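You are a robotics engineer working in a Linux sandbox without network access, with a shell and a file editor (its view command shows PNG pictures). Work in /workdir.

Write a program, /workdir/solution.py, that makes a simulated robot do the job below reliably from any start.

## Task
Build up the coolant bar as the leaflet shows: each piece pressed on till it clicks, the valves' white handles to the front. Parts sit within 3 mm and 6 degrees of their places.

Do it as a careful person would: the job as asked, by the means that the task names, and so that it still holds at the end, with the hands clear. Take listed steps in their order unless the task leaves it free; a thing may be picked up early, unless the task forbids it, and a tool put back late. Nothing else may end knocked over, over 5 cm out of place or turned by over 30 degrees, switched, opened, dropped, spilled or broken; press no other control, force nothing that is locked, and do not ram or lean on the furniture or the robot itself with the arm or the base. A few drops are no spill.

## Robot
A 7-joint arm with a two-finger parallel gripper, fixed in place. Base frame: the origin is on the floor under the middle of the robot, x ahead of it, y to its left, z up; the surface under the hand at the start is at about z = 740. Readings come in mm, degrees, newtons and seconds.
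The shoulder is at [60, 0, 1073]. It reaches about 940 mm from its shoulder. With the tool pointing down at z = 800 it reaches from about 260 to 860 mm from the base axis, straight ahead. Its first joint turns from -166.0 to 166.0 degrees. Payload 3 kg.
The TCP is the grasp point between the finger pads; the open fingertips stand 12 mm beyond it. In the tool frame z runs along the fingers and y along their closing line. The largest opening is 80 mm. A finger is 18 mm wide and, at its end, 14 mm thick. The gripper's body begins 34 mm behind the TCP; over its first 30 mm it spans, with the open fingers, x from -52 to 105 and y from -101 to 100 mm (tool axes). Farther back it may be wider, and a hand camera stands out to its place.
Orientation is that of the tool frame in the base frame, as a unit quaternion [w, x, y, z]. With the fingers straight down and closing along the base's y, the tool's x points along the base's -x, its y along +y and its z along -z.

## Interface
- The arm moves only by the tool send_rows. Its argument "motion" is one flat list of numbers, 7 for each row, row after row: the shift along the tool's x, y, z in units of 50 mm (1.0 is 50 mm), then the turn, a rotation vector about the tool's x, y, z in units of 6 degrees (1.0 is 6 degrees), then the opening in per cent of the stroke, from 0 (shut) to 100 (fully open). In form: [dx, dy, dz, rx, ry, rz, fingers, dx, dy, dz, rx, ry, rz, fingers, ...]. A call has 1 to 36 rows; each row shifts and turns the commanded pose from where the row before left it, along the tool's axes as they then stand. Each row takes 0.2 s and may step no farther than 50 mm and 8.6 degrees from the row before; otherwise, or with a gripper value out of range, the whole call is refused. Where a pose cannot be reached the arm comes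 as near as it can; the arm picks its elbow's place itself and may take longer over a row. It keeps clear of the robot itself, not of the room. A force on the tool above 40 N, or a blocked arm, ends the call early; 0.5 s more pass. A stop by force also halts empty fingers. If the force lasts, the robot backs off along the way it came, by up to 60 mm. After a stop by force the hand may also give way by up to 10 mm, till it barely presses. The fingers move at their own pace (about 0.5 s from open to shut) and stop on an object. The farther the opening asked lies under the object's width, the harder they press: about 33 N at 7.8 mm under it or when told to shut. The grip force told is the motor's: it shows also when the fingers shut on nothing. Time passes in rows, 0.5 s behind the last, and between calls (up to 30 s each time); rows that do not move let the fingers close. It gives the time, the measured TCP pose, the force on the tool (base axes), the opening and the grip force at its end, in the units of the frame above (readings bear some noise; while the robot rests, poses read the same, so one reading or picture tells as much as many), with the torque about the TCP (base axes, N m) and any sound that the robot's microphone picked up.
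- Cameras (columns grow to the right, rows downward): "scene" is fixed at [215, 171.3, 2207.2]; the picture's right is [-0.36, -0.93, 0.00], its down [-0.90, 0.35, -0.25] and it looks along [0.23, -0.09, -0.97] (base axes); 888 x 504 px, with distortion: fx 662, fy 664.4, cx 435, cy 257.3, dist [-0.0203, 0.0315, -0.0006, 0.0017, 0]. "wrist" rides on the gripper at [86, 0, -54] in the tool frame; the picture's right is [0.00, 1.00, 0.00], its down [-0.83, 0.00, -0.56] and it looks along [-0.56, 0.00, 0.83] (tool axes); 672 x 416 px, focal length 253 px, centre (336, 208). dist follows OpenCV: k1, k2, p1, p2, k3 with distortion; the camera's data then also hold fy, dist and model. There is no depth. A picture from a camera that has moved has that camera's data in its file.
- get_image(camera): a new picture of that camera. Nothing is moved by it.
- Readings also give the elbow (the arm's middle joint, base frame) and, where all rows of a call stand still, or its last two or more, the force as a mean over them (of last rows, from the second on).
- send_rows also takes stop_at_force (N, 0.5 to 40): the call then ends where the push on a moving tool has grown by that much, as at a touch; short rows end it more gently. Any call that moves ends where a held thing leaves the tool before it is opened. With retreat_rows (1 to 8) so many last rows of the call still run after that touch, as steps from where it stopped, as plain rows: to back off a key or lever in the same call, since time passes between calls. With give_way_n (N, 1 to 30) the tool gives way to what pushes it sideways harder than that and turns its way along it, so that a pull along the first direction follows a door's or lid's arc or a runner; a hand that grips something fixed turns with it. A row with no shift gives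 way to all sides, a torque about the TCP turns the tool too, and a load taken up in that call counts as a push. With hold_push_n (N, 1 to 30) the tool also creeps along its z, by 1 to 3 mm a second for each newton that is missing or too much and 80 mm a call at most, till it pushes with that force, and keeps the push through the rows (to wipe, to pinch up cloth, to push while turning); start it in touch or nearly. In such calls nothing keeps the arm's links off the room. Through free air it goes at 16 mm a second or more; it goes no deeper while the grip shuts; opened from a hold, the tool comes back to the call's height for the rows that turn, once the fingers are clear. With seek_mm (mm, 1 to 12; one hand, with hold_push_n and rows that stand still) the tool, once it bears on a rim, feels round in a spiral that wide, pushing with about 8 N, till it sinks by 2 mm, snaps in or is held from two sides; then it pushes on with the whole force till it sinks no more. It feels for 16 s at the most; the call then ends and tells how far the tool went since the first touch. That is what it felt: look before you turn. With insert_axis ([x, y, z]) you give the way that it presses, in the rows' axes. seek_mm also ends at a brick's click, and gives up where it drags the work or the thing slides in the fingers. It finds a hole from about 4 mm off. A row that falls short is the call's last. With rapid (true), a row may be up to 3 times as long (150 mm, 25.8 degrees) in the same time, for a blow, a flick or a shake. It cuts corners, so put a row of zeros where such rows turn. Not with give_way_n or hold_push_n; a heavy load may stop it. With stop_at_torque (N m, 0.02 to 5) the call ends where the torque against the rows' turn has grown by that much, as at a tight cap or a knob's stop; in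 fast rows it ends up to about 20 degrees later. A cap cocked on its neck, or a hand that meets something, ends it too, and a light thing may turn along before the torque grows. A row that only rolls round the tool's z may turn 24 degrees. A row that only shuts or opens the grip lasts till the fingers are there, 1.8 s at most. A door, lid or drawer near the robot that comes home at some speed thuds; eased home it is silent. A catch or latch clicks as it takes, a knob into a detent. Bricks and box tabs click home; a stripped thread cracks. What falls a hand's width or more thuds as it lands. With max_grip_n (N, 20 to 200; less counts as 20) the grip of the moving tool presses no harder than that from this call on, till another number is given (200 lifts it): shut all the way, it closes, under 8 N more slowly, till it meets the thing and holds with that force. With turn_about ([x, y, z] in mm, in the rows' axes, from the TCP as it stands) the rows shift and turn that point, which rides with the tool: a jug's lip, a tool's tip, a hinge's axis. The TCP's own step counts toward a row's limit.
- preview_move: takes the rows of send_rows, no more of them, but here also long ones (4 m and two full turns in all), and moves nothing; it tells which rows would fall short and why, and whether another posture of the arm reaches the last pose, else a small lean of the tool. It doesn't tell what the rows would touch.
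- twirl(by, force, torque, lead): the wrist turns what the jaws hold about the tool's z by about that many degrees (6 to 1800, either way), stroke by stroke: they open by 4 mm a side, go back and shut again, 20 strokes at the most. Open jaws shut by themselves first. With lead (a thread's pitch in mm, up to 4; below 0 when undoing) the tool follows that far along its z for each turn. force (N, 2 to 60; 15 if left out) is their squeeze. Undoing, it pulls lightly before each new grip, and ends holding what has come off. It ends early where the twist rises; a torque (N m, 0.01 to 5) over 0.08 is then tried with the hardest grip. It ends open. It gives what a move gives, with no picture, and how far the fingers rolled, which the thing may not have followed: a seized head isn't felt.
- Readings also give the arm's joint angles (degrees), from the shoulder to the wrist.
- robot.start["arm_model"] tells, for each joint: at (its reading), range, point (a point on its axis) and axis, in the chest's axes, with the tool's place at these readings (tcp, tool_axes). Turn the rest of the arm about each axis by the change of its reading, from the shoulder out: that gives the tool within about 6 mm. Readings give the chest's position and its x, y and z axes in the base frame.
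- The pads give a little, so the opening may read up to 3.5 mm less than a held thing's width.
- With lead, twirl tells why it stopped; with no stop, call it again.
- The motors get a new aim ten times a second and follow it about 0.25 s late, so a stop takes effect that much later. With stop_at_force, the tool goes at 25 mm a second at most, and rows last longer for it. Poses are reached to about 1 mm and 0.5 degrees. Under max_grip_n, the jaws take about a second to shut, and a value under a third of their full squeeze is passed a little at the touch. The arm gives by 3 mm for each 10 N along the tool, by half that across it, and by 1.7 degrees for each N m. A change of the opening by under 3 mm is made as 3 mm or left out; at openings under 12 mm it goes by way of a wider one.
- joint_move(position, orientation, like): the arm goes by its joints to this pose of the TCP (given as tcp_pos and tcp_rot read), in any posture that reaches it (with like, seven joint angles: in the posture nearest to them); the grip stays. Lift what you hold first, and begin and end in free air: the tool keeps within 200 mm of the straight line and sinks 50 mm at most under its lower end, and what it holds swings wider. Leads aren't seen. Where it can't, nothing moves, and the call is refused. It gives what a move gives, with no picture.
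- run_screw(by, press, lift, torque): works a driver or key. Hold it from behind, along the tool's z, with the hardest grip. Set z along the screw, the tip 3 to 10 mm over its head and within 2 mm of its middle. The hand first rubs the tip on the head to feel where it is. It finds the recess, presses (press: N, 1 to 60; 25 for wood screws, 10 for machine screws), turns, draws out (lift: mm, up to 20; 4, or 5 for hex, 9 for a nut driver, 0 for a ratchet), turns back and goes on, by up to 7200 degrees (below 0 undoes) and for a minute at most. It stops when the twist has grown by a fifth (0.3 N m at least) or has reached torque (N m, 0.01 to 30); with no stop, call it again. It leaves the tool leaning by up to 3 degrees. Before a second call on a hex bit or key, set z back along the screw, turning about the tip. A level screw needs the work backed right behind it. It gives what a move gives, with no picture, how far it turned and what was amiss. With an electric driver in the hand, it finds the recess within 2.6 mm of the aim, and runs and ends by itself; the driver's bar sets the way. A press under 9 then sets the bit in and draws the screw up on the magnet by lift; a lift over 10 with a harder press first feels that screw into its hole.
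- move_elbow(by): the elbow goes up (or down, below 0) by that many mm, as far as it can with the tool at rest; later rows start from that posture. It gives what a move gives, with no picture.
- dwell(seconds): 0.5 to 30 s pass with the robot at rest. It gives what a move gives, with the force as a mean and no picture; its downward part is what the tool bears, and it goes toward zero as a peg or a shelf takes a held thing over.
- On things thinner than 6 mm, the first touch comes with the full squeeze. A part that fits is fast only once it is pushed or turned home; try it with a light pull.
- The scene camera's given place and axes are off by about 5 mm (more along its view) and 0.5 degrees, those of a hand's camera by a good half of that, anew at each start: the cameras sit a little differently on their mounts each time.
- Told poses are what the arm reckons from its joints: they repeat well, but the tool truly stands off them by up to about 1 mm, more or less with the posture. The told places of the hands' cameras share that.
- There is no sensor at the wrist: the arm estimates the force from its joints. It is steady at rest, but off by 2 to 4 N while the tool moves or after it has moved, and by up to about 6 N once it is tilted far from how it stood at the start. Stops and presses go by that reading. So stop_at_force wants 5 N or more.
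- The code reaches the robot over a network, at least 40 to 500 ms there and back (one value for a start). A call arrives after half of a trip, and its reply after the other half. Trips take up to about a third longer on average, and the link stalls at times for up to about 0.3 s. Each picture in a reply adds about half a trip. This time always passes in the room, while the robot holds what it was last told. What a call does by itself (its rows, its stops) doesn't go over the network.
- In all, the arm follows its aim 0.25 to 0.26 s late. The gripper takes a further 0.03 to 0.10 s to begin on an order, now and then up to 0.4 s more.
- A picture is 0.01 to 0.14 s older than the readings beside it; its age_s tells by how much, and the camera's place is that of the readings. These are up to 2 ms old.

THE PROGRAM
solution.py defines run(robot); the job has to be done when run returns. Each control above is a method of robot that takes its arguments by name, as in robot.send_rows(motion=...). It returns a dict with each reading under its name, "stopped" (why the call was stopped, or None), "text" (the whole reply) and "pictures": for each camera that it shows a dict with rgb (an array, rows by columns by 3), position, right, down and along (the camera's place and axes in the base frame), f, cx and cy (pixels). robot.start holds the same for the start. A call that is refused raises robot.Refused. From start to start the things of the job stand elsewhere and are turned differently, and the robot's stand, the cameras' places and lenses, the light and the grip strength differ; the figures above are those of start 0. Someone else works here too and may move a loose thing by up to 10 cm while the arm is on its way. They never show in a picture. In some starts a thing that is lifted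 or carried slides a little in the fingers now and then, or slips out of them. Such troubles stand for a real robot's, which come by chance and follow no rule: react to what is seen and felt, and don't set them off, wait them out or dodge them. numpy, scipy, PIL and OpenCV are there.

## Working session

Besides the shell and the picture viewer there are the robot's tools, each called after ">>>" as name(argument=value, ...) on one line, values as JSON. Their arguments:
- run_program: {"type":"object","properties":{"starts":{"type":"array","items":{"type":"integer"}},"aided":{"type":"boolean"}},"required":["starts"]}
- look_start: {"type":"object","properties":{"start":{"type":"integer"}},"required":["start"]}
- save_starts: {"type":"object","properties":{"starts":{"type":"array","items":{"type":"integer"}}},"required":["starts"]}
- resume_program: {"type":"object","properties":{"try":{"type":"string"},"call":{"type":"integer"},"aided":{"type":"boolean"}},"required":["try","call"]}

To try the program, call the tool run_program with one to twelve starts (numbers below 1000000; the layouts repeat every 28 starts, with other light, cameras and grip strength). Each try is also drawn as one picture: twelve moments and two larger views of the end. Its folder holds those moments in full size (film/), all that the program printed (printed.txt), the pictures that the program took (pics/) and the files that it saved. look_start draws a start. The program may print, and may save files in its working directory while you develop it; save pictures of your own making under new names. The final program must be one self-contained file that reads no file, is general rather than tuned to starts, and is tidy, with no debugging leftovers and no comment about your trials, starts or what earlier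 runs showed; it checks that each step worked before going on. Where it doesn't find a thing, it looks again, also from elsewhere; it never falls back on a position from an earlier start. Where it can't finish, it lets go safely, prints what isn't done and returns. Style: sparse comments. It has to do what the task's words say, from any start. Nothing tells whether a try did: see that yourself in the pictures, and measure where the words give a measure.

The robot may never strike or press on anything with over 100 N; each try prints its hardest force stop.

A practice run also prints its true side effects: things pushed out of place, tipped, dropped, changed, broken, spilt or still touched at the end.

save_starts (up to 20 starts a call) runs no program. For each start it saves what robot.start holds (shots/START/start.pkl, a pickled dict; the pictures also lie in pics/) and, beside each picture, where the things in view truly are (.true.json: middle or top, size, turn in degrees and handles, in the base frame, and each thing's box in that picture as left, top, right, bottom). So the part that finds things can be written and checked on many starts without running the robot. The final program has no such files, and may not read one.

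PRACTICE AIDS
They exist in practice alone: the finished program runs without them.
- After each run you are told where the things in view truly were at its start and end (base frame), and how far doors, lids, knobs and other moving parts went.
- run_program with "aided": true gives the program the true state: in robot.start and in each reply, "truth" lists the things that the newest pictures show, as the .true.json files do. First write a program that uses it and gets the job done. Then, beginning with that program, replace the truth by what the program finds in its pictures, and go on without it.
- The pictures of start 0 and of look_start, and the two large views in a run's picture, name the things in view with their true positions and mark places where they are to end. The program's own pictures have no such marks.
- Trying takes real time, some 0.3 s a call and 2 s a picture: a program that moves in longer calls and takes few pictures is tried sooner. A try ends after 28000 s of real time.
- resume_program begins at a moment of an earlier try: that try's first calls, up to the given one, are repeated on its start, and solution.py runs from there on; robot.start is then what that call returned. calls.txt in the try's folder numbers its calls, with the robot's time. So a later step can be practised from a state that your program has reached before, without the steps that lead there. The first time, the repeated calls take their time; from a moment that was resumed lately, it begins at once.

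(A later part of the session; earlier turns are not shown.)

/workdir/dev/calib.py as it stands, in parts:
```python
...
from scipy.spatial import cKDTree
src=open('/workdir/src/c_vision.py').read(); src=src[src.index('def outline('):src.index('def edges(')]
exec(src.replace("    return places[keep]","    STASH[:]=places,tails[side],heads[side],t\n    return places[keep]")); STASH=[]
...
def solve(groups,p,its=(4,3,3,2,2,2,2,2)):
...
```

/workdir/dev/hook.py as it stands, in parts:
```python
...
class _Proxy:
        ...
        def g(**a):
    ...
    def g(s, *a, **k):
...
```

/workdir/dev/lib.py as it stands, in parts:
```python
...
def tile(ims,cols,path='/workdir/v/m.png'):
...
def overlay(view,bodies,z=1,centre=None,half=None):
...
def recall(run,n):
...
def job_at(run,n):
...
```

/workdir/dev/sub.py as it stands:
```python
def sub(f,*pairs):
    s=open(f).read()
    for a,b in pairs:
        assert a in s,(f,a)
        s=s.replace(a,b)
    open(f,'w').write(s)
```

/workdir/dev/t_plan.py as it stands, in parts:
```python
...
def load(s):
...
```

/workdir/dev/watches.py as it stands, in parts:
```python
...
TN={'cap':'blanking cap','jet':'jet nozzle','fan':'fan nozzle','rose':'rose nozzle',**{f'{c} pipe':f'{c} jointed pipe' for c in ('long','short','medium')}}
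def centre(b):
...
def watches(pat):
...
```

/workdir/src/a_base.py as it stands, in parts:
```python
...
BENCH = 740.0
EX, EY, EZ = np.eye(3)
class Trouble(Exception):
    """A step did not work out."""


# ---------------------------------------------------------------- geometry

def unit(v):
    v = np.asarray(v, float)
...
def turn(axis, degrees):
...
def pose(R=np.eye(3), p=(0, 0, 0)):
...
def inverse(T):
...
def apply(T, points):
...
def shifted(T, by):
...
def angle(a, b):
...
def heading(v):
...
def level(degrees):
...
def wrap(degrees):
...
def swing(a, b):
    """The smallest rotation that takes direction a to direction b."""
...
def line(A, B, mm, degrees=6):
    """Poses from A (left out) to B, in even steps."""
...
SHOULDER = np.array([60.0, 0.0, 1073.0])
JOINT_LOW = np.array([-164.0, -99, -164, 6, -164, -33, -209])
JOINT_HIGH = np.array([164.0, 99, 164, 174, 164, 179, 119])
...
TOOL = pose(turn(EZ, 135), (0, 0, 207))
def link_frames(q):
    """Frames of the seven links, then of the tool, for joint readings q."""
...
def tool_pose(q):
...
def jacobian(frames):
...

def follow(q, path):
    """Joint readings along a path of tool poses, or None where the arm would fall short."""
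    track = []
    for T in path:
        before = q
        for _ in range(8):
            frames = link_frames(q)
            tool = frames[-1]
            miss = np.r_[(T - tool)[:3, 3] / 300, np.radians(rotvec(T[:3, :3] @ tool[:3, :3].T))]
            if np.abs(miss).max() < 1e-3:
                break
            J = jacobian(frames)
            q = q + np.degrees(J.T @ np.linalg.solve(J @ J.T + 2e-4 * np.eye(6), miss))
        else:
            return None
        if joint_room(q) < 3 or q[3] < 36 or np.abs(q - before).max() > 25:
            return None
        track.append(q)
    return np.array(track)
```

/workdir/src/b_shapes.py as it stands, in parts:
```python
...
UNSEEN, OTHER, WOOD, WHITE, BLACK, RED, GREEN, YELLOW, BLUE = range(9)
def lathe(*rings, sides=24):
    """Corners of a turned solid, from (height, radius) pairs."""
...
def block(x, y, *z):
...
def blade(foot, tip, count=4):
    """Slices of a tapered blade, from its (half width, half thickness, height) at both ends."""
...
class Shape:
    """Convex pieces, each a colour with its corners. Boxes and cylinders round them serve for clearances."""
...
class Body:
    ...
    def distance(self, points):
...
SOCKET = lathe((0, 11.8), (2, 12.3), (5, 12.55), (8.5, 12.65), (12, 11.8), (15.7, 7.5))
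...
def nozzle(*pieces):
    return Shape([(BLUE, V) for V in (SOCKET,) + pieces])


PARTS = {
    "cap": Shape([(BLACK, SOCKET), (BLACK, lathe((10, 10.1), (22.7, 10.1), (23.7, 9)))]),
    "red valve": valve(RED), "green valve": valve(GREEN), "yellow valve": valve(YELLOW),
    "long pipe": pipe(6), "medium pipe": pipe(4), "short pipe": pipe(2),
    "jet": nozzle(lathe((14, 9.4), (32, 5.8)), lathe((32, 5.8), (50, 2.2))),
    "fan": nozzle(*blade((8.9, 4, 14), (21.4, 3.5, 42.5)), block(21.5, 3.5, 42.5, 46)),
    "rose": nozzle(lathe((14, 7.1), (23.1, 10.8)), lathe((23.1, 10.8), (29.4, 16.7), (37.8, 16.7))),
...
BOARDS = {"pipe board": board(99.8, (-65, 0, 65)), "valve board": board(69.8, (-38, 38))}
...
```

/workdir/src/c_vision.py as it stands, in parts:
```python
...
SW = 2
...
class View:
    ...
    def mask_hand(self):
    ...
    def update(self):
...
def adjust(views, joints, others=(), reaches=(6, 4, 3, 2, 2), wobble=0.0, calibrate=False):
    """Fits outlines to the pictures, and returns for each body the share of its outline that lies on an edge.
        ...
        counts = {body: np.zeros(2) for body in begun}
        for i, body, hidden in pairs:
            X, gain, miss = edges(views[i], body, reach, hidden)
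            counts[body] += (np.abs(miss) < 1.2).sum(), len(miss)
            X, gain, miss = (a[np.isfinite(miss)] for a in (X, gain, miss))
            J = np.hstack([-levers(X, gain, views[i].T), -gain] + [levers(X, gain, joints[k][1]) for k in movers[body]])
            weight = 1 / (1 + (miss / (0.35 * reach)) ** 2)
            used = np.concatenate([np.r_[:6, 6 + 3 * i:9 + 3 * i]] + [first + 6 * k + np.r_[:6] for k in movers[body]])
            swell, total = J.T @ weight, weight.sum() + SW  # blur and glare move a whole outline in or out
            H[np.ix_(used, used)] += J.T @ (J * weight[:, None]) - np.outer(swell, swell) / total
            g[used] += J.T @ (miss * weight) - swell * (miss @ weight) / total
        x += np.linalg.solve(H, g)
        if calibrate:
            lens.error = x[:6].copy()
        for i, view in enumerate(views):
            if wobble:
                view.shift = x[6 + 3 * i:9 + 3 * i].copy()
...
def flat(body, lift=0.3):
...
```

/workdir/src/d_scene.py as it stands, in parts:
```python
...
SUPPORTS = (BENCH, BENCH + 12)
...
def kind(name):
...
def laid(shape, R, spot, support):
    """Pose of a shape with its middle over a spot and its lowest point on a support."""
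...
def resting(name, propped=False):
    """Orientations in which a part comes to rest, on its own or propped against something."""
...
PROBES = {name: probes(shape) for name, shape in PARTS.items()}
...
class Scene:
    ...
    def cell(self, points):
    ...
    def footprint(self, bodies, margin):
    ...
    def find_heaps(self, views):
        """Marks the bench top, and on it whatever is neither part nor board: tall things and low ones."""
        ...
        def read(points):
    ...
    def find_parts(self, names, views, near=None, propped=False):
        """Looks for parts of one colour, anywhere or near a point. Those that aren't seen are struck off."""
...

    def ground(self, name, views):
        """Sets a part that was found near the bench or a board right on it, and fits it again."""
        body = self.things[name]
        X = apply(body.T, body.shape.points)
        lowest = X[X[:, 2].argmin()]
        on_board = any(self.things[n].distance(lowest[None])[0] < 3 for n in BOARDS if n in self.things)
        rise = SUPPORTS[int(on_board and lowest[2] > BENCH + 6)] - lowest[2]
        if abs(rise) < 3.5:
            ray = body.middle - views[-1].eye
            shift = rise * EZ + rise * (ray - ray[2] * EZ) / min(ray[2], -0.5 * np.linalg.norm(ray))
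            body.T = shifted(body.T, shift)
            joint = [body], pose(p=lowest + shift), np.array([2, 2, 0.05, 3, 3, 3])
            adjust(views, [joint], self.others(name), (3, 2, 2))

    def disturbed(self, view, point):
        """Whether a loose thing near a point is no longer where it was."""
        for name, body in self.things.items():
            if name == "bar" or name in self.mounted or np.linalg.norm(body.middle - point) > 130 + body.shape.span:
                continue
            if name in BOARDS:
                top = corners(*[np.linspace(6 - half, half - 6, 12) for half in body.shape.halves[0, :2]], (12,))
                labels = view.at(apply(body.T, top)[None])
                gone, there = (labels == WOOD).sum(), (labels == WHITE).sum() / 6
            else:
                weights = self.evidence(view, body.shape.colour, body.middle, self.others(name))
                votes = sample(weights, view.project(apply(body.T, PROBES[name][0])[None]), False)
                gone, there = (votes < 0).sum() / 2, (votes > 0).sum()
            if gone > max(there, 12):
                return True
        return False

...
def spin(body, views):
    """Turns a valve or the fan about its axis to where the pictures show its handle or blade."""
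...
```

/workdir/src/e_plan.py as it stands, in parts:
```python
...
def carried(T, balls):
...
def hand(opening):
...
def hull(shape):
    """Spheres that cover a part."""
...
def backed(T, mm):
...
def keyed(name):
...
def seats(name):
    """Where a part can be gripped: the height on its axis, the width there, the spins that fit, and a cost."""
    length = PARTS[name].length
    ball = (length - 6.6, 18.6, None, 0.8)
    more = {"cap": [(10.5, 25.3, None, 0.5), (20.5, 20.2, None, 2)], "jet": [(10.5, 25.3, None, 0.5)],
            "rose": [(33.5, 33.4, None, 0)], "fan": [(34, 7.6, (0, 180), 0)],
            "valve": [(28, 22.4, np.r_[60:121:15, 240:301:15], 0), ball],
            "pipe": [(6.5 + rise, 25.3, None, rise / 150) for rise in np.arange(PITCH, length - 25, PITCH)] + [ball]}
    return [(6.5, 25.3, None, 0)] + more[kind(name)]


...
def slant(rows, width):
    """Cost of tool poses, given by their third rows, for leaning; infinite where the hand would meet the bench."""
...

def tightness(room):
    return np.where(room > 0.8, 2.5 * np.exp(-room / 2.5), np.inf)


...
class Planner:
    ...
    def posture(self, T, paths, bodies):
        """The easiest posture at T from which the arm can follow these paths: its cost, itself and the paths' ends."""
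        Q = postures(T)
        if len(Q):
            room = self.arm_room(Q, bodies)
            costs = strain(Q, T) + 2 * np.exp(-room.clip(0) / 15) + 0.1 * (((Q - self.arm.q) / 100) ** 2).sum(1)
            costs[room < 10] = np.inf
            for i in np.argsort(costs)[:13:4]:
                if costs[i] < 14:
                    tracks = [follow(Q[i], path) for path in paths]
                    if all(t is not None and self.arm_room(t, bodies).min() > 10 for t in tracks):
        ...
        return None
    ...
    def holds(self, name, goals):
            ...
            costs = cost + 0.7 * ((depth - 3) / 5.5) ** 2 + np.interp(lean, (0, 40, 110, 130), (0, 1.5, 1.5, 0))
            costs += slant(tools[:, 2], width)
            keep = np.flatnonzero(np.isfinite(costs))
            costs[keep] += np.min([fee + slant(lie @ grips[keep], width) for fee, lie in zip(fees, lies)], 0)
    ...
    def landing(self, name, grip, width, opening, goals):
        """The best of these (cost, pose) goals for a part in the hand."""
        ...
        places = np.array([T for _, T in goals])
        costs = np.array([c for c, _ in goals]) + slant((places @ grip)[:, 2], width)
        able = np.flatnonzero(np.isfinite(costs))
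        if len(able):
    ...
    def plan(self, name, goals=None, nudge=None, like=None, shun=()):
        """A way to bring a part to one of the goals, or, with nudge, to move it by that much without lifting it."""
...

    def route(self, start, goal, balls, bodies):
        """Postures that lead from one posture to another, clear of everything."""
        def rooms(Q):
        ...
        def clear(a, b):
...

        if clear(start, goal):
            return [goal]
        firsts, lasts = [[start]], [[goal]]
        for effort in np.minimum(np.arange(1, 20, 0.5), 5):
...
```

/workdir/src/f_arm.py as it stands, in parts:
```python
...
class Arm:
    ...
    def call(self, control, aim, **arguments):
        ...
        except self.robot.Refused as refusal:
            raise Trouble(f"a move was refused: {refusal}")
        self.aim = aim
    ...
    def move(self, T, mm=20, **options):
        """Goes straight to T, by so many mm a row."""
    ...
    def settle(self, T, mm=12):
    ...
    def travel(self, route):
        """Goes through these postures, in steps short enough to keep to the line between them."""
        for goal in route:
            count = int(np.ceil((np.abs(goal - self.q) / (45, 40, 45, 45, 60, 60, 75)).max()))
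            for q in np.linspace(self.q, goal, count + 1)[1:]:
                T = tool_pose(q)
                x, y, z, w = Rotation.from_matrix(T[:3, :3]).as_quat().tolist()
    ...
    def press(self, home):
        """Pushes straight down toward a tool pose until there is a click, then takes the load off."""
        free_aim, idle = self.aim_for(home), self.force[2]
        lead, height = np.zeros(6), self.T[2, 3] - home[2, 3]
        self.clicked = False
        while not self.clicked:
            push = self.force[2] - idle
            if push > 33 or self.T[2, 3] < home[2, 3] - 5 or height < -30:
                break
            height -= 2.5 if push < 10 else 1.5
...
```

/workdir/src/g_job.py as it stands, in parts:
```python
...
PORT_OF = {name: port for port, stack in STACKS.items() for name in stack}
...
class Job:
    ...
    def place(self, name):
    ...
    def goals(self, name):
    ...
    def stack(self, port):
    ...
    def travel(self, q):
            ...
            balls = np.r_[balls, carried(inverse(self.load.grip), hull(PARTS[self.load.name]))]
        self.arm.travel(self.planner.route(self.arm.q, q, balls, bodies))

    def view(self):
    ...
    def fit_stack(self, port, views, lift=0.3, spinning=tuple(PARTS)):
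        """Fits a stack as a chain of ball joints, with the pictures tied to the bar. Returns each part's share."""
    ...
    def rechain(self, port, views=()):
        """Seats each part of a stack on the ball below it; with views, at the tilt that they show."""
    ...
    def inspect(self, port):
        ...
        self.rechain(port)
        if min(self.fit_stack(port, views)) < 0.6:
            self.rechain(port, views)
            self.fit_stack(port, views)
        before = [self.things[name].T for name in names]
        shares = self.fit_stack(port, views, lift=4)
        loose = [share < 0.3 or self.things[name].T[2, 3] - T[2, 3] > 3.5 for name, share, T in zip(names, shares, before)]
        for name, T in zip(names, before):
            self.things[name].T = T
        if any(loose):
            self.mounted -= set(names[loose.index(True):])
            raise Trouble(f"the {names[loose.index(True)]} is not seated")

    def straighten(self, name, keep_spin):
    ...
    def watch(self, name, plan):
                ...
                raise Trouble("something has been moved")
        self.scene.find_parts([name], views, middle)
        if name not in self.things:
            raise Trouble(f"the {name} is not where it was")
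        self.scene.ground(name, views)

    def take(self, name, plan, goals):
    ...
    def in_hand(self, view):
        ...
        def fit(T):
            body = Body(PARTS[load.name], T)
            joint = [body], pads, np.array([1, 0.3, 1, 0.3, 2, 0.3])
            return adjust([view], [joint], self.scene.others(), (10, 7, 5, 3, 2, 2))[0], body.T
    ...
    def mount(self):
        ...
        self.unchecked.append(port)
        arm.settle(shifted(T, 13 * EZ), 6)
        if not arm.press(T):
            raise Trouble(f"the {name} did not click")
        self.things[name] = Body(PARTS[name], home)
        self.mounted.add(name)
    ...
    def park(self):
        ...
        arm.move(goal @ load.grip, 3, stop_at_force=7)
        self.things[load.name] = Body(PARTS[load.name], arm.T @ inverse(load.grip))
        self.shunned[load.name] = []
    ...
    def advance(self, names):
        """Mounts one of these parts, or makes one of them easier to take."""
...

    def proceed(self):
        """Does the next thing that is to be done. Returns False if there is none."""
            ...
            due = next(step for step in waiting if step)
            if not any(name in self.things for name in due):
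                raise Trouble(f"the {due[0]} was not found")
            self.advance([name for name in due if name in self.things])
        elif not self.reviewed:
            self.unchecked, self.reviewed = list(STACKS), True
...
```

```bash
cd /workdir && cat > /tmp/p2.py <<'EOF'
exec(open('/workdir/dev/sub.py').read())
s=open('/workdir/src/d_scene.py').read()
a=s.index('    def ground(self'); b=s.index('    def disturbed(self')
s=s[:a]+'''    def rested(self, name, T, eye=None):
        """The nearest pose in which a part rests by itself, on the same line of sight if an eye is given."""
        shape, up, ups = PARTS[name], T[2, :3], resting(name)[:, 2]
        if kind(name) != "valve":
            ups = ups @ turn(EZ, 180 * (up[1] < 0) if name == "fan" else heading(-up)).T
        R, middle = swing(T[:3, :3] @ ups[angle(ups, up).argmin()], EZ) @ T[:3, :3], apply(T, shape.middle)
        below = np.array([[*middle[:2], BENCH + 6]])
        on_board = any(self.things[n].distance(below)[0] < 0 for n in BOARDS if n in self.things)
        T = laid(shape, R, middle, SUPPORTS[on_board])
        ray = -EZ if eye is None else unit(middle - eye)
        return shifted(T, (apply(T, shape.middle) - middle)[2] * ray * (1, 1, 0) / min(ray[2], -0.5))

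    def find_close(self, name, views):
        """Fits a loose part again. Pictures from one side hardly show its height, so resting poses are favoured."""
        known, others = self.things[name], self.others(name)

        def fit(T, favour):
            body = Body(known.shape, T)
            return adjust(views, [flat(body, 0.1)], others)[0] + favour, body

        rest = self.rested(name, known.T)
        sure = np.linalg.norm(apply(rest, PROBES[name][0]) - apply(known.T, PROBES[name][0]), axis=1).max() < 4
        fits = [fit(rest if sure else known.T, 0.15)]
        if fits[0][0] < 0.9:
            self.find_parts([name], views, known.middle)
            if name in self.things:
                T = self.things.pop(name).T
                fits += [fit(self.rested(name, T, views[-1].eye), 0.1), fit(T, 0)]
        share, body = max(fits, key=lambda found: found[0])
        if share > 0.55:
            self.things[name] = body

'''+s[b:]
open('/workdir/src/d_scene.py','w').write(s)
sub('/workdir/src/g_job.py',
("""        self.scene.find_parts([name], views, middle)
        if name not in self.things:
            raise Trouble(f"the {name} is not where it was")
        self.scene.ground(name, views)
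""","""        self.scene.find_close(name, views)
        if name not in self.things:
            raise Trouble(f"the {name} is not where it was")
"""),
("self.things[load.name] = Body(PARTS[load.name], arm.T @ inverse(load.grip))","self.things[load.name] = Body(PARTS[load.name], self.scene.rested(load.name, arm.T @ inverse(load.grip)))"),
("""            body = Body(PARTS[load.name], T)
            joint = [body], pads,""","""            body = Body(Shape([piece for piece in PARTS[load.name].pieces if piece[0] != WHITE]), T)
            joint = [body], pads,"""))
sub('/workdir/src/c_vision.py',("SW = 2\n\n\n",""),("weight.sum() + SW ","weight.sum() + 2 "))
EOF
python3 /tmp/p2.py && cat > dev/t_watch.py <<'EOF'
exec(open('/workdir/dev/watches.py').read())
E=[]
for run,n,name,l in watches(sys.argv[1]):
    j,v,d=job_at(run,n); v0,_=recall(run,n-1); t=d['truth'].get(TN.get(name,name)); b0=j.things[name]; T0=b0.T
    if not t: continue
    calls=[]; fp=j.scene.find_parts; j.scene.find_parts=lambda *a:(calls.append(1),fp(*a))
    j.scene.find_close(name,[v0,v]); b=j.things.get(name)
    if b is None: print(run,n,name,'LOST'); continue
    e=centre(b)-t['centre']; tl=angle(b.T[:3,2],EZ)-t['tilt']; E.append(np.r_[e,tl])
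    lying=kind(name)=='valve' and t['tilt']>50
    if calls or np.linalg.norm(e)>2 or abs(tl)>2 or lying:
        x=''
        if lying:
            c=Body(b.shape,b.T); s=adjust([v0,v],[([c],c.T,np.array([1,1,1,.1,.1,20]))],j.scene.others(name))[0]; x=f'az prior {heading(T0[2,:3]):.0f} fit {heading(c.T[2,:3]):.0f}'
        print(run,n,name,'search' if calls else '',e,f'tilt {tl:.1f}/{t["tilt"]} share {adjust([v0,v],[([b],pose(),np.zeros(6))],j.scene.others(name),(2,))[0]:.2f}',x,flush=True)
print(len(E),np.mean(E,0),np.std(E,0))
EOF
OMP_NUM_THREADS=1 python3 dev/t_watch.py '01[23]*'
```

```text
012_start0 27 green valve  [-1.1 -0.7 -0.5] tilt -0.0/93 share 0.84 az prior 18 fit 18
012_start1 21 red valve  [ 0.3 -1.   0.7] tilt -0.2/93 share 0.95 az prior -11 fit -8
012_start1 119 fan search [ 0.3 -0.2 -1. ] tilt 0.0/104 share 0.73 
012_start10 21 red valve  [-0.5  0.3 -0.5] tilt -2.1/94 share 0.87 az prior -10 fit -11
012_start10 29 red valve  [ 0.2  0.3 -0.5] tilt -1.0/94 share 0.88 az prior 7 fit 19
012_start10 43 green valve search [ 0.4  0.2 -0.7] tilt 0.0/0 share 0.91 
012_start10 108 fan search [ 0.3  0.4 -1. ] tilt -0.0/104 share 0.76 
012_start7 22 red valve  [-1.9 -1.7 -0.7] tilt 0.0/0 share 0.81 
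012_start7 52 short pipe search [-1.4  1.4 -0.3] tilt -0.0/90 share 0.71 
012_start7 102 fan  [-1.7  0.6 -1. ] tilt 0.0/104 share 0.84 
013_start0 32 green valve  [-1.1 -0.5 -0.5] tilt 0.0/93 share 0.89 az prior 18 fit 18
013_start4 29 fan search [ 0.7 -0.  -0.4] tilt -1.5/104 share 0.83 
013_start4 32 rose search [ 0.6 -0.7 -0.1] tilt 0.0/180 share 0.76 
013_start4 79 green valve  [ 1.  -0.6 -0.5] tilt 0.0/93 share 0.89 az prior 17 fit 19
013_start6 29 fan search [-1.6  0.4 -1. ] tilt -0.0/104 share 0.76 
013_start6 39 red valve  [ 0.7  0.1 -0.7] tilt -1.5/94 share 0.81 az prior -10 fit -9
013_start6 62 green valve  [-0.3 -0.1 -0.5] tilt -0.0/93 share 0.84 az prior 16 fit 19
013_start6 74 green valve  [ 0.1 -0.2 -0.5] tilt -1.0/94 share 0.76 az prior 11 fit 16
013_start6 165 jet search [-0.4  0.1 -0.4] tilt 1.0/104 share 0.58 
013_start7 13 jet search [-1.6 -0.3 -0.4] tilt -0.0/105 share 0.61 
013_start7 25 red valve  [-1.8 -1.5 -0.7] tilt 0.0/0 share 0.81 
013_start7 48 short pipe search [-1.3  1.4 -0.3] tilt -0.0/90 share 0.69 
013_start7 92 rose  [-2.3  0.8  0. ] tilt 0.0/82 share 0.91 
86 [-0.4 -0.3 -0.5 -0.1] [0.8 0.7 0.3 0.4]
```

```bash
cd /workdir && cat > /tmp/d.py <<'EOF'
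exec(open('/workdir/dev/watches.py').read())
np.set_printoptions(precision=0)
for run,n,name,k in (('013_start4',99,'short pipe',100),('013_start0',68,'short pipe',69),('013_start6',143,'fan',None)):
    j,v,d=job_at(run,n); pl=j.planner
    if k: g=recall(run,k)[1]['load']; grip=g['grip']; w,o=g['width'],g['opening']; T=j.things[name].T@grip
    else:
        p=pl.plan(name,j.goals(name),like=backed(v.tool,-55)); grip,w,o,T=p.grip,p.width,p.opening,p.start.T
    if k and name=='short pipe':
        p=pl.plan(name,j.goals(name),like=backed(v.tool,-55)); T=p.start.T; grip=p.grip
    q=follow(d['q'],np.r_[line(v.tool,T,10),line(T,shifted(T,60*EZ),10)])[-1]; j.arm.q=q; del j.things[name]
    st=pl.landing(name,grip,w,o,j.goals(name)); balls=np.r_[hand(w),carried(inverse(grip),hull(PARTS[name]))]
    R=pl.route(q,st.up,balls,j.scene.others()); print(run,name,q,tool_pose(q)[:3,3])
    for goal in R:
        c=int(np.ceil((np.abs(goal-q)/(45,40,45,45,60,60,75)).max()))
        for x in np.linspace(q,goal,c+1)[1:]: T=tool_pose(x); print('   ',x,T[:3,3],'tilt',angle(T[:3,2],-EZ).round(),j.scene.bench[j.scene.cell(T[:3,3])],'sv %.2f'%np.linalg.svd(jacobian(link_frames(x)),compute_uv=False)[-1])
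        q=goal; print('   --')
EOF
OMP_NUM_THREADS=1 python3 /tmp/d.py; sed -n 411,418p runs/013_start0/calls.txt
```

```text
013_start4 short pipe [32. 66. -1. 51. 14. 61. 55.] [727. 439. 821.]
    [32. 58. -2. 59. 14. 62. 55.] [722. 429. 873.] tilt 11.0 True sv 0.21
   --
    [ 57.  49. -21.  78. -21.  56.  -8.] [665. 428. 890.] tilt 33.0 True sv 0.31
    [ 83.  40. -41.  98. -55.  51. -70.] [620. 438. 983.] tilt 66.0 True sv 0.38
    [ 108.   31.  -60.  117.  -90.   46. -133.] [ 551.  443. 1045.] tilt 84.0 True sv 0.39
    [ 133.   23.  -80.  137. -125.   40. -195.] [ 461.  421. 1019.] tilt 82.0 True sv 0.29
   --
    [ 109.   44.  -58.  122. -123.   36. -182.] [507. 466. 924.] tilt 82.0 True sv 0.35
   --
013_start0 short pipe [-34.  63.   1.  62.  48.  47.  85.] [ 774. -393.  819.]
    [-31.  39.  -1.  82.  47.  49.  90.] [ 753. -349.  972.] tilt 38.0 True sv 0.35
   --
    [-31.  29.  -4.  78.  41.  61.  99.] [ 737. -350. 1121.] tilt 38.0 True sv 0.33
   --
    [  7.  38. -41.  93.  43.  60.  67.] [ 698. -275.  945.] tilt 13.0 True sv 0.38
    [ 45.  47. -78. 109.  46.  58.  34.] [ 648. -238.  998.] tilt 12.0 True sv 0.42
    [  84.   56. -115.  124.   48.   56.    2.] [ 591. -147. 1197.] tilt 33.0 True sv 0.47
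    [ 122.   65. -152.  140.   50.   54.  -30.] [ 449.  -64. 1355.] tilt 52.0 True sv 0.50
   --
    [ 126.   61. -129.  152.   70.   31.  -33.] [ 511.  -17. 1196.] tilt 52.0 True sv 0.34
   --
    [107.  54. -99. 150. 120.  24. -70.] [ 545.  -43. 1029.] tilt 52.0 True sv 0.27
   --
    [ 92.  62. -82. 142. 136.  28. -74.] [588. -32. 948.] tilt 52.0 True sv 0.33
   --
013_start6 fan [ -65.   31.   49.  138. -136.   23.  -59.] [554. -65. 819.]
    [ -73.    6.   57.  142. -119.    4.  -64.] [539. -58. 923.] tilt 36.0 True sv 0.13
    [ -82.  -18.   65.  147. -102.  -15.  -69.] [519. -31. 973.] tilt 36.0 True sv 0.06
   --
    [-74. -17.  50. 147. -52.  -6. -87.] [ 577. -156. 1067.] tilt 48.0 True sv 0.09
    [ -67.  -15.   34.  147.   -1.    2. -105.] [ 519. -304. 1100.] tilt 44.0 True sv 0.15
    [ -60.  -13.   19.  147.   49.   10. -124.] [ 423. -379. 1063.] tilt 39.0 True sv 0.17
    [ -53.  -12.    3.  147.   99.   18. -142.] [ 369. -396. 1022.] tilt 50.0 True sv 0.21
    [ -46.  -10.  -12.  147.  150.   27. -160.] [ 339. -429. 1016.] tilt 68.0 True sv 0.28
   --
    [ -47.    6.  -13.  140.  151.   37. -162.] [ 356. -474.  948.] tilt 68.0 True sv 0.35
   --
411 632.6 s send_rows
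412 637.5 s joint_move
413 638.9 s joint_move
414 640.9 s joint_move
415 642.9 s joint_move
416 645.0 s joint_move
417 647.0 s send_rows
418 650.1 s joint_move
```

```bash
cd /workdir && cat > /tmp/e.py <<'EOF'
exec(open('/workdir/dev/watches.py').read())
ims=[]
for ns in (range(2,12),range(33,39),range(44,50),range(56,62)):
    j,v,d=job_at('013_start4',ns[-1]+1); V=[recall('013_start4',n)[0] for n in ns]
    for x in V: x.lens=v.lens; x.update(); x.mask_hand()
    sc=j.scene; sc.find_heaps(V); p=j.planner.plan('cap',j.goals('cap')); print(p and p.cost,[(h,f) for _,h,f in sc.heaps],j.things['cap'].T[:3,2:].T)
    m=np.zeros(sc.bench.shape+(3,),np.uint8); m[sc.bench]=(90,130,170)
    for dd,h,f in sc.heaps: m[dd<0]=((255,255,255) if f is None else (255,255,0)) if h>900 else (0,0,255)
    m[sc.footprint(sc.others(),0)]=(0,200,0); ims.append(cv2.resize(m[::-1,::-1][40:340,40:340],None,fx=1.5,fy=1.5,interpolation=0))
tile(ims,4)
EOF
OMP_NUM_THREADS=1 python3 /tmp/e.py
```

```text
7.136854694606978 [(1015.0, array([ -0.5,  -0.8,   0.4, 514.8])), (1015.0, None), (762.0, None)] [[ -0.    0.    1. ]
 [303.5 841.2 739.3]]
None [(1015.0, array([ -0.5,  -0.8,   0.4, 512.5])), (1015.0, None), (762.0, None)] [[  0.   -0.    1. ]
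 [303.6 840.9 739.8]]
None [(1015.0, array([ -0.5,  -0.8,   0.4, 513.2])), (1015.0, None), (762.0, None)] [[  0.   -0.1   1. ]
 [303.7 841.  739.7]]
9.72910991104894 [(1015.0, array([ -0.5,  -0.8,   0.4, 513. ])), (1015.0, None), (762.0, None)] [[  0.   -0.1   1. ]
 [303.3 841.2 739.8]]
```

View /workdir/v/m.png

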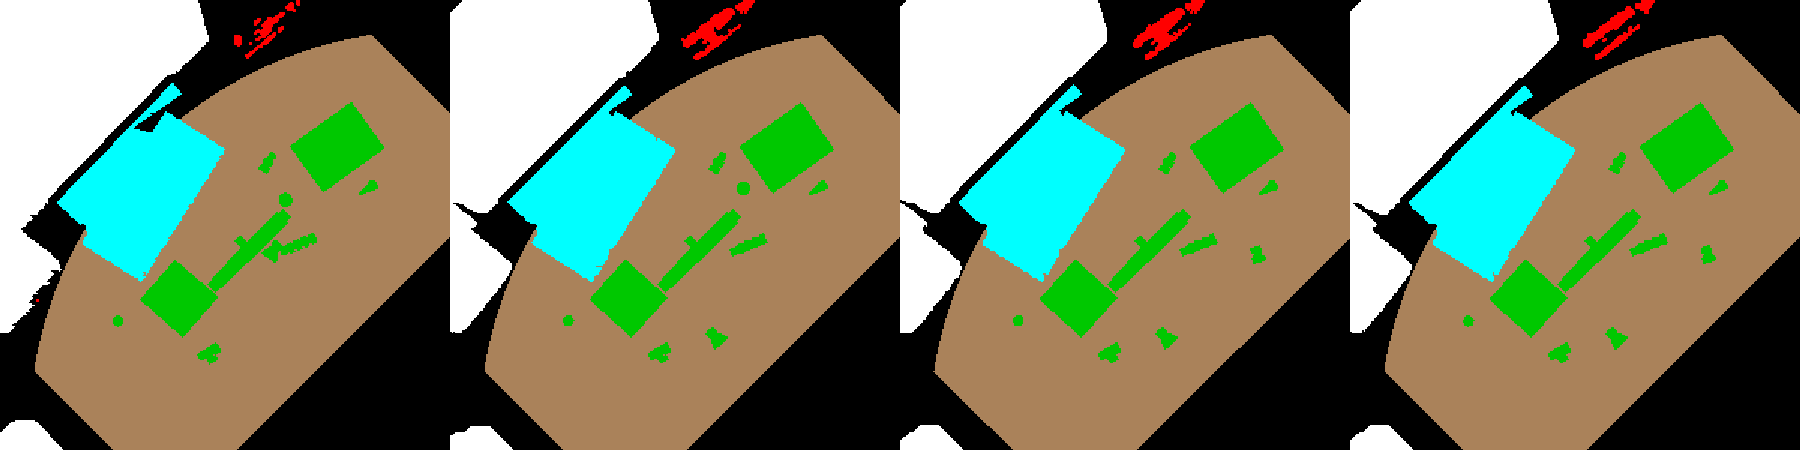

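```bash
cd /workdir && cat dev/t_insp.py; cat > /tmp/f.py <<'EOF'
exec(open('/workdir/dev/watches.py').read())
ims=[]
for n in (46,55,60,124):
    j,v,d=job_at('013_start6',n); V=[recall('013_start6',n-1)[0],v]; t=d['truth']['red valve']; b=j.things['red valve']
    y=lambda:round(wrap(heading(b.T[:3,0])-t['yaw']))
    j.rechain(RED); s=j.fit_stack(RED,V); a=y(); ims+=[overlay(x,[b],4,b.middle,45) for x in V]; spin(b,V); c=y(); s2=j.fit_stack(RED,V); print(n,a,s,'spin',c,'->',y(),s2)
tile(ims,4)
EOF
OMP_NUM_THREADS=1 python3 /tmp/f.py
```

```text
exec(open('/workdir/dev/lib.py').read())
import re
TN={'cap': 'blanking cap', 'jet': 'jet nozzle', 'fan': 'fan nozzle', 'rose': 'rose nozzle', **{f'{c} pipe': f'{c} jointed pipe' for c in ('long', 'short', 'medium')}}
def cases(pat):
    for f in sorted(glob.glob(f'/workdir/runs/{pat}/log.txt')):
        seen=set()
        for l in open(f):
            m=re.search(r'fit_stack -> v(\d+) n2 .*?shift\[.*?\] (\w\w\w) top',l)
            if m and m[1] not in seen:
                seen.add(m[1]); yield f.split('/')[-2],int(m[1]),{'cap':BLACK,'red':RED,'gre':GREEN,'yel':YELLOW}[m[2]]
if __name__=='__main__':
  rng=np.random.default_rng(0); Y=[];S={};E=[]
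  for run,n,port in cases(sys.argv[1]):
    j,v,d=job_at(run,n); v0,_=recall(run,n-1); v0.lens=v.lens; views=[v0,v]
    for name in j.stack(port):
        if keyed(name): j.things[name].T=j.things[name].T@pose(turn(EZ,rng.normal()*float(sys.argv[2])))
    j.look=lambda c,it=iter(views):[next(it)]; j.arm.grip=lambda o:0
    sh=[]; fs=j.fit_stack
    j.fit_stack=lambda *a,**k:(sh.append(fs(*a,**k)),sh[-1])[1]
    try: j.inspect(port)
    except Trouble as e: print(run,n,e)
    for name,s in zip(j.stack(port),sh[-1]):
        t=d['truth'].get(TN.get(name,name)); S.setdefault(kind(name),[]).append(s)
        if t and keyed(name):
            y=wrap(heading(j.things[name].T[:3,0])-t['yaw']); y=(y+90)%180-90 if name=='fan' else y; Y.append(y)
            if abs(y)>2.5: print(run,n,name,round(y,1),len(sh))
  print('yaw',len(Y),np.mean(Y),np.std(Y)); print({k:np.percentile(np.array(s)*100,(0,10,50)) for k,s in S.items()})
46 -28 [np.float64(0.6470588235294118)] spin 2 -> 0 [np.float64(0.8657243816254417)]
55 -29 [np.float64(0.6380597014925373)] spin 1 -> 0 [np.float64(0.8222222222222222)]
60 -31 [np.float64(0.5625)] spin -1 -> 0 [np.float64(0.825)]
124 -17 [np.float64(0.49382716049382713), np.float64(0.8781725888324873)] spin 1 -> 0 [np.float64(0.8), np.float64(0.8702290076335878)]
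```

View /workdir/v/m.png

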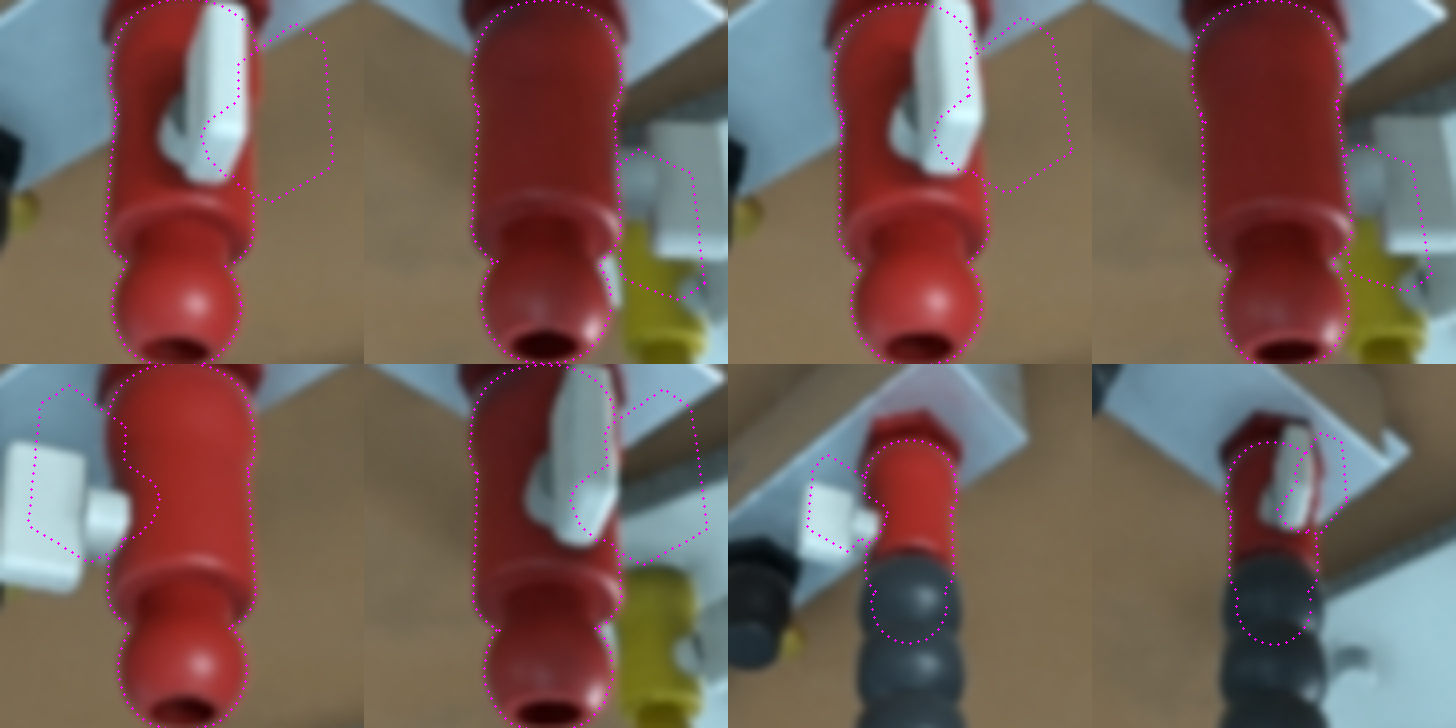

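```bash
cd /workdir && cat > /tmp/p3.py <<'EOF'
exec(open('/workdir/dev/sub.py').read())
sub('/workdir/src/b_shapes.py',
("for V in (SOCKET,) + pieces])","for V in (SOCKET * (1.025, 1.025, 1),) + pieces])"),
("nozzle(lathe((14, 9.4), (32, 5.8)), lathe((32, 5.8), (50, 2.2)))","nozzle(*[lathe((z, 12.5 - z / 5), (z + 6, 11.3 - z / 5)) for z in range(14, 50, 6)])"),
("nozzle(*blade((8.9, 4, 14), (21.4, 3.5, 42.5)), block(21.5, 3.5, 42.5, 46))","nozzle(*blade((9.1, 4, 14), (21.6, 3.5, 42.5)), block(21.7, 3.5, 42.5, 46))"))
sub('/workdir/src/a_base.py',
('''    """A step did not work out."""
''','''    """A step did not work out."""


class Refusal(Trouble):
    """The robot would not make a move."""
'''),
('''def follow(q, path):''','''def stretch(tools):
    """Least distance from the shoulder to the wrist, for each tool pose."""
    x, y, z = np.moveaxis(apply(TOOL @ inverse(tools), SHOULDER), -1, 0)
    return np.hypot(np.hypot(x, y) - 88, z)


def strides(a, b):
    """Postures from a (left out) to b, close enough for the robot to keep to the line between them."""
    return np.linspace(a, b, int(np.ceil((np.abs(b - a) / (45, 40, 45, 45, 60, 60, 75)).max())) + 1)[1:]


def arched(a, b, rise):
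    """Postures from a (left out) to b that lead the tool round the robot in an arch."""
    t = np.linspace(0, 1, max(len(strides(a, b)), 2) + 2)[1:-1, None]
    ends = tool_pose(np.array([a, b]))[:, :3, 3]
    polar = np.c_[heading(ends), np.hypot(*ends[:, :2].T), ends[:, 2]]
    bearing, radius, height = (polar[0] + t * (polar[1] - polar[0])).T
    places = level(bearing) * radius[:, None] + (height[:, None] + rise * np.sin(np.pi * t) ** 0.3) * EZ
    Q = a + t * (b - a)
    for _ in range(12):
        frames = link_frames(Q)
        J, miss = jacobian(frames)[:, :3], (places - frames[-1][:, :3, 3])[..., None] / 300
        step = J.swapaxes(1, 2) @ np.linalg.solve(J @ J.swapaxes(1, 2) + 0.2 * np.eye(3), miss)
        Q = np.clip(Q + np.degrees(step[..., 0]), JOINT_LOW + 5, JOINT_HIGH - (5, 5, 5, 20, 5, 5, 5))
    return [*Q, b]


def follow(q, path):'''))
sub('/workdir/src/e_plan.py',
('''"jet": [(10.5, 25.3, None, 0.5)],
            "rose": [(33.5, 33.4, None, 0)], "fan": [(34, 7.6, (0, 180), 0)],''','''"rose": [(33.5, 33.4, None, 0)],
            "jet": [(10.5, 25.3, None, 0.5), (29, 16.6, None, 4)], "fan": [(34, 7.6, (0, 180), 0)],'''),
('''            costs += slant(tools[:, 2], width)
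''','''            costs += slant(tools[:, 2], width) + overreach(tools)
'''),
('''+ slant((places @ grip)[:, 2], width)
''','''+ slant((places @ grip)[:, 2], width) + overreach(places @ grip)
'''),
('''def tightness(room):''','''def overreach(tools):
    return np.where(stretch(tools) < 712, np.maximum(stretch(tools) - 680, 0) / 16, np.inf)


def tightness(room):'''),
("0.1 * (((Q - self.arm.q) / 100) ** 2).sum(1)","0.15 * (((Q - self.arm.q) / 100) ** 2).sum(1)"),
('''    def route(self, start, goal, balls, bodies):
        """Postures that lead from one posture to another, clear of everything."""''','''    def route(self, start, goal, balls, bodies, leeway=0):
        """Postures that lead from one posture to another, clear of everything. With leeway they go higher."""'''),
('''        if clear(start, goal):
            return [goal]
''','''        if not leeway and len(strides(start, goal)) < 3 and clear(start, goal):
            return [goal]
        for rise in (20, 60, 110, 170, 240) if leeway < 2 else ():
            stops = arched(start, goal, rise + 90 * leeway)
            if all(map(clear, [start] + stops, stops)):
                return stops
'''))
sub('/workdir/src/f_arm.py',
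('raise Trouble(f"a move was refused: {refusal}")','raise Refusal(f"a move was refused: {refusal}")'),
('''        """Goes through these postures, in steps short enough to keep to the line between them."""
        for goal in route:
            count = int(np.ceil((np.abs(goal - self.q) / (45, 40, 45, 45, 60, 60, 75)).max()))
            for q in np.linspace(self.q, goal, count + 1)[1:]:
''','''        for goal in route:
            for q in strides(self.q, goal):
'''),
('''        """Pushes straight down toward a tool pose until there is a click, then takes the load off."""
''','''        """Pushes straight down toward a tool pose until there is a click, then takes the load off.

        It gives up early if the part bears on top of the ball instead of going over it.
        """
'''),
('''            push = self.force[2] - idle
            if push > 33 or self.T[2, 3] < home[2, 3] - 5 or height < -30:
''','''            push, above = self.force[2] - idle, self.T[2, 3] - home[2, 3]
            if push > (8 if above > 8.8 else 33) or above < -5 or height < -30:
'''))
sub('/workdir/src/g_job.py',
('''        self.arm.travel(self.planner.route(self.arm.q, q, balls, bodies))
''','''        for leeway in range(4):
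            try:
                return self.arm.travel(self.planner.route(self.arm.q, q, balls, bodies, leeway))
            except Refusal:
                if leeway == 3:
                    raise
'''),
('''        arm.settle(shifted(T, 13 * EZ), 6)
        if not arm.press(T):
            raise Trouble(f"the {name} did not click")
''','''        depth = level(heading(T[:3, 3] - view.eye))  # the one way in which the picture can't place the part
        for offset in (0, 2.6, -2.6):
            arm.move(shifted(arm.T, max(T[2, 3] + 14 - arm.T[2, 3], 0) * EZ), 6)
            arm.settle(shifted(T, 14 * EZ + offset * depth), 6)
            if arm.press(shifted(T, offset * depth)):
                break
        else:
            raise Trouble(f"the {name} did not click")
'''),
('''        if min(self.fit_stack(port, views)) < 0.6:
            self.rechain(port, views)
            self.fit_stack(port, views)
        before = [self.things[name].T for name in names]
        shares = self.fit_stack(port, views, lift=4)
        loose = [share < 0.3 or self.things[name].T[2, 3] - T[2, 3] > 3.5 for name, share, T in zip(names, shares, before)]
        for name, T in zip(names, before):
            self.things[name].T = T
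        if any(loose):
            self.mounted -= set(names[loose.index(True):])
            raise Trouble(f"the {names[loose.index(True)]} is not seated")
''','''        bodies, fits = [self.things[name] for name in names], []
        for afresh in (False, True):
            if afresh:
                self.rechain(port, views if min(fits[0][0]) < 0.6 else ())
                for name in filter(keyed, names):
                    spin(self.things[name], views)
            fits.append((self.fit_stack(port, views), [body.T for body in bodies]))
        seated = max(fits, key=lambda fit: sum(fit[0]))[1]
        for body, T in zip(bodies, seated):
            body.T = T
        for i, share in enumerate(self.fit_stack(port, views, lift=4)):
            if share < 0.35 or bodies[i].T[2, 3] - seated[i][2, 3] > 3.5:
                self.mounted -= set(names[i:])
                if share < 0.6 or names[i + 1:]:
                    raise Trouble(f"the {names[i]} is not on its ball")
            else:
                bodies[i].T = seated[i]
'''),
('''                if keyed(name):
                    spin(body, views)
            ball =''','''            ball ='''),
('''            if not any(name in self.things for name in due):
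                raise Trouble(f"the {due[0]} was not found")
            self.advance([name for name in due if name in self.things])
''','''            found = [name for name in due if name in self.things]
            if found:
                self.advance(found)
            else:
                self.search_place(due[0])
'''),
('''    def proceed(self):''','''    def search_place(self, name):
        """Looks for a part that is nowhere on the bench on its own ball."""
        self.things[name] = Body(PARTS[name], self.place(name))
        self.mounted.add(name)
        self.unchecked.append(PORT_OF[name])

    def proceed(self):'''))
EOF
python3 /tmp/p3.py && ./mk.sh && cat dev/t_plan.py && OMP_NUM_THREADS=1 python3 dev/t_insp.py '013*' 25
```

```text
2086 solution.py
exec(open('/workdir/dev/t_find.py').read().split("if __name__")[0])
STACKS = {BLACK: ["cap"], RED: ["red valve", "long pipe", "jet"], GREEN: ["green valve", "short pipe", "fan"], YELLOW: ["yellow valve", "medium pipe", "rose"]}
ORDER=["cap","red valve","green valve","yellow valve","short pipe","medium pipe","long pipe","fan","rose","jet"]
class FakeArm: q=np.array([0,0,0,110,0,70,-45.])
def load(s):
    th,err,heaps,bench,g0=pickle.load(open(f'/workdir/v/sc{s}.pkl','rb'))
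    sc=Scene(0); sc.grid=sc.grid-sc.grid[0,0]+g0; sc.heaps,sc.bench=heaps,bench
    sc.things={n:Body({**PARTS,**BOARDS,'bar':BAR}[n],P) for n,P in th.items()}
    for n in PARTS:
        b=sc.things[n]; low=apply(b.T,b.shape.points)[:,2].min()
        if low<BENCH+3: b.T=shifted(b.T,EZ*(BENCH-low))
    return sc
STAGE=dict(zip(ORDER,[0,1,1,1,2,2,2,3,3,3]))
def ideal(sc,name):
    c=[c for c,s in STACKS.items() if name in s][0]; st=STACKS[c]
    return sc.things['bar'].T@pose(p=(PORTS[c],0,PORT_HEIGHT+sum(PARTS[n].length-11.8 for n in st[:st.index(name)])))
def goals(sc,name):
    per={'valve':360,'fan':180}.get(kind(name),15)
    return [(1.5*(y%per!=0),ideal(sc,name)@pose(turn(EZ,y))) for y in range(0,360,15)]
if __name__=='__main__':
  for s in map(int,sys.argv[1:]) if sys.argv[1:] else SURVEYED:
    sc=load(s); pl=Planner(sc,FakeArm); out=[]; t00=time.time()
    todo=list(ORDER)
    while todo:
        t0=time.time()
        for n in [m for m in todo if STAGE[m]==STAGE[todo[0]]]:
            p=pl.plan(n,goals(sc,n))
            if p: break
        todo.remove(n); b=sc.things[n]
        if p is None: 
            txt=f'{n} NONE t{angle(b.T[:3,2],EZ):.0f}'
            for tag,s2 in (('now',sc),('early',load(s))):
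                p2=Planner(s2,FakeArm); r=p2.plan(n,p2.parking(n))
                if r:
                    s2.things[n].T=r.end.T@inverse(r.grip); old=b.T; b.T=s2.things[n].T; p3=pl.plan(n,goals(sc,n))
                    txt+=f' {tag} {r.cost:.1f}->'+(f'{p3.cost:.1f}' if p3 else 'X'); break
            else: txt+=f' STUCK h{len(p2.holds(n,p2.parking(n)))}'
            out.append(txt)
        else:
            lean=np.degrees(np.arctan2(p.grip[2,0],-p.grip[2,2])); az=heading(sc.things['bar'].T[:3,:3].T@p.end.T[:3,2])
            try: r=pl.route(p.start.up,p.end.up,np.r_[hand(p.width),carried(inverse(p.grip),hull(PARTS[n]))],sc.others(n))
            except Trouble: r='NOROUTE'
            if p.cost>16.5 or len(r)>5: out.append(f'{n[:3]} c{p.cost:.1f}({p.start.cost:.1f},{p.end.cost:.1f}) l{lean:.0f} w{p.width:.0f} z{p.grip[2,3]:.0f} az{az:.0f}'+(' v'*(len(r)-1)))
        b.T=ideal(sc,n)
    print(s,f'{time.time()-t00:.0f}s','; '.join(out),flush=True)
013_start0 93 green valve 17.9 3
013_start0 99 green valve -31.3 3
013_start0 104 fan -66.8 3
013_start0 110 fan -12.3 3
013_start0 114 green valve -15.3 3
013_start4 143 fan -6.6 3
013_start4 149 green valve 14.6 3
013_start4 154 fan -3.0 3
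013_start4 164 green valve 32.0 3
013_start4 164 fan -24.3 3
013_start4 168 green valve 32.7 3
013_start4 168 fan 13.4 3
013_start4 191 fan 76.8 3
013_start7 130 green valve 48.8 3
yaw 82 0.6589844774053373 14.637442770144073
{'cap': array([95.3, 95.5, 97. ]), 'valve': array([36.4, 67.8, 81.4]), 'pipe': array([84.4, 89.3, 97.2]), 'fan': array([50.5, 63.1, 79.4]), 'rose': array([92.1, 93. , 94. ]), 'jet': array([96.6, 96.9, 99. ])}
```

```bash
cd /workdir && cat > /tmp/f.py <<'EOF'
exec(open('/workdir/dev/watches.py').read())
ims=[]
for run,n in (('013_start0',93),('013_start0',104),('013_start4',164),('013_start4',191),('013_start7',130)):
    j,v,d=job_at(run,n); v0=recall(run,n-1)[0]; v0.lens=v.lens; V=[v0,v]
    j.rechain(GREEN); s=j.fit_stack(GREEN,V); out=[]
    ims+=[overlay(x,[j.things[k] for k in j.stack(GREEN)],2.5,j.things['short pipe'].middle,75) for x in V]
    for name in ('green valve','fan'):
        t=d['truth'].get(TN.get(name,name)); b=j.things[name]
        if not t: continue
        y=lambda:round(wrap(heading(b.T[:3,0])-t['yaw']))
        a=y(); spin(b,V); out.append((name,a,y()))
    print(run,n,np.round(s,2),out)
tile(ims,4)
EOF
OMP_NUM_THREADS=1 python3 /tmp/f.py
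```

```text
013_start0 93 [0.8 0.9 0.8] [('green valve', -1, -1), ('fan', -1, -1)]
013_start0 104 [0.8 0.9 0.8] [('green valve', -1, -1), ('fan', 2, 2)]
013_start4 164 [0.8 0.9 0.8] [('green valve', -1, -1), ('fan', -175, -175)]
013_start4 191 [0.8 0.9 0.8] [('green valve', 0, -6), ('fan', -180, -180)]
013_start7 130 [0.8 1.  0.9] [('green valve', 0, -6), ('fan', -179, -179)]
```

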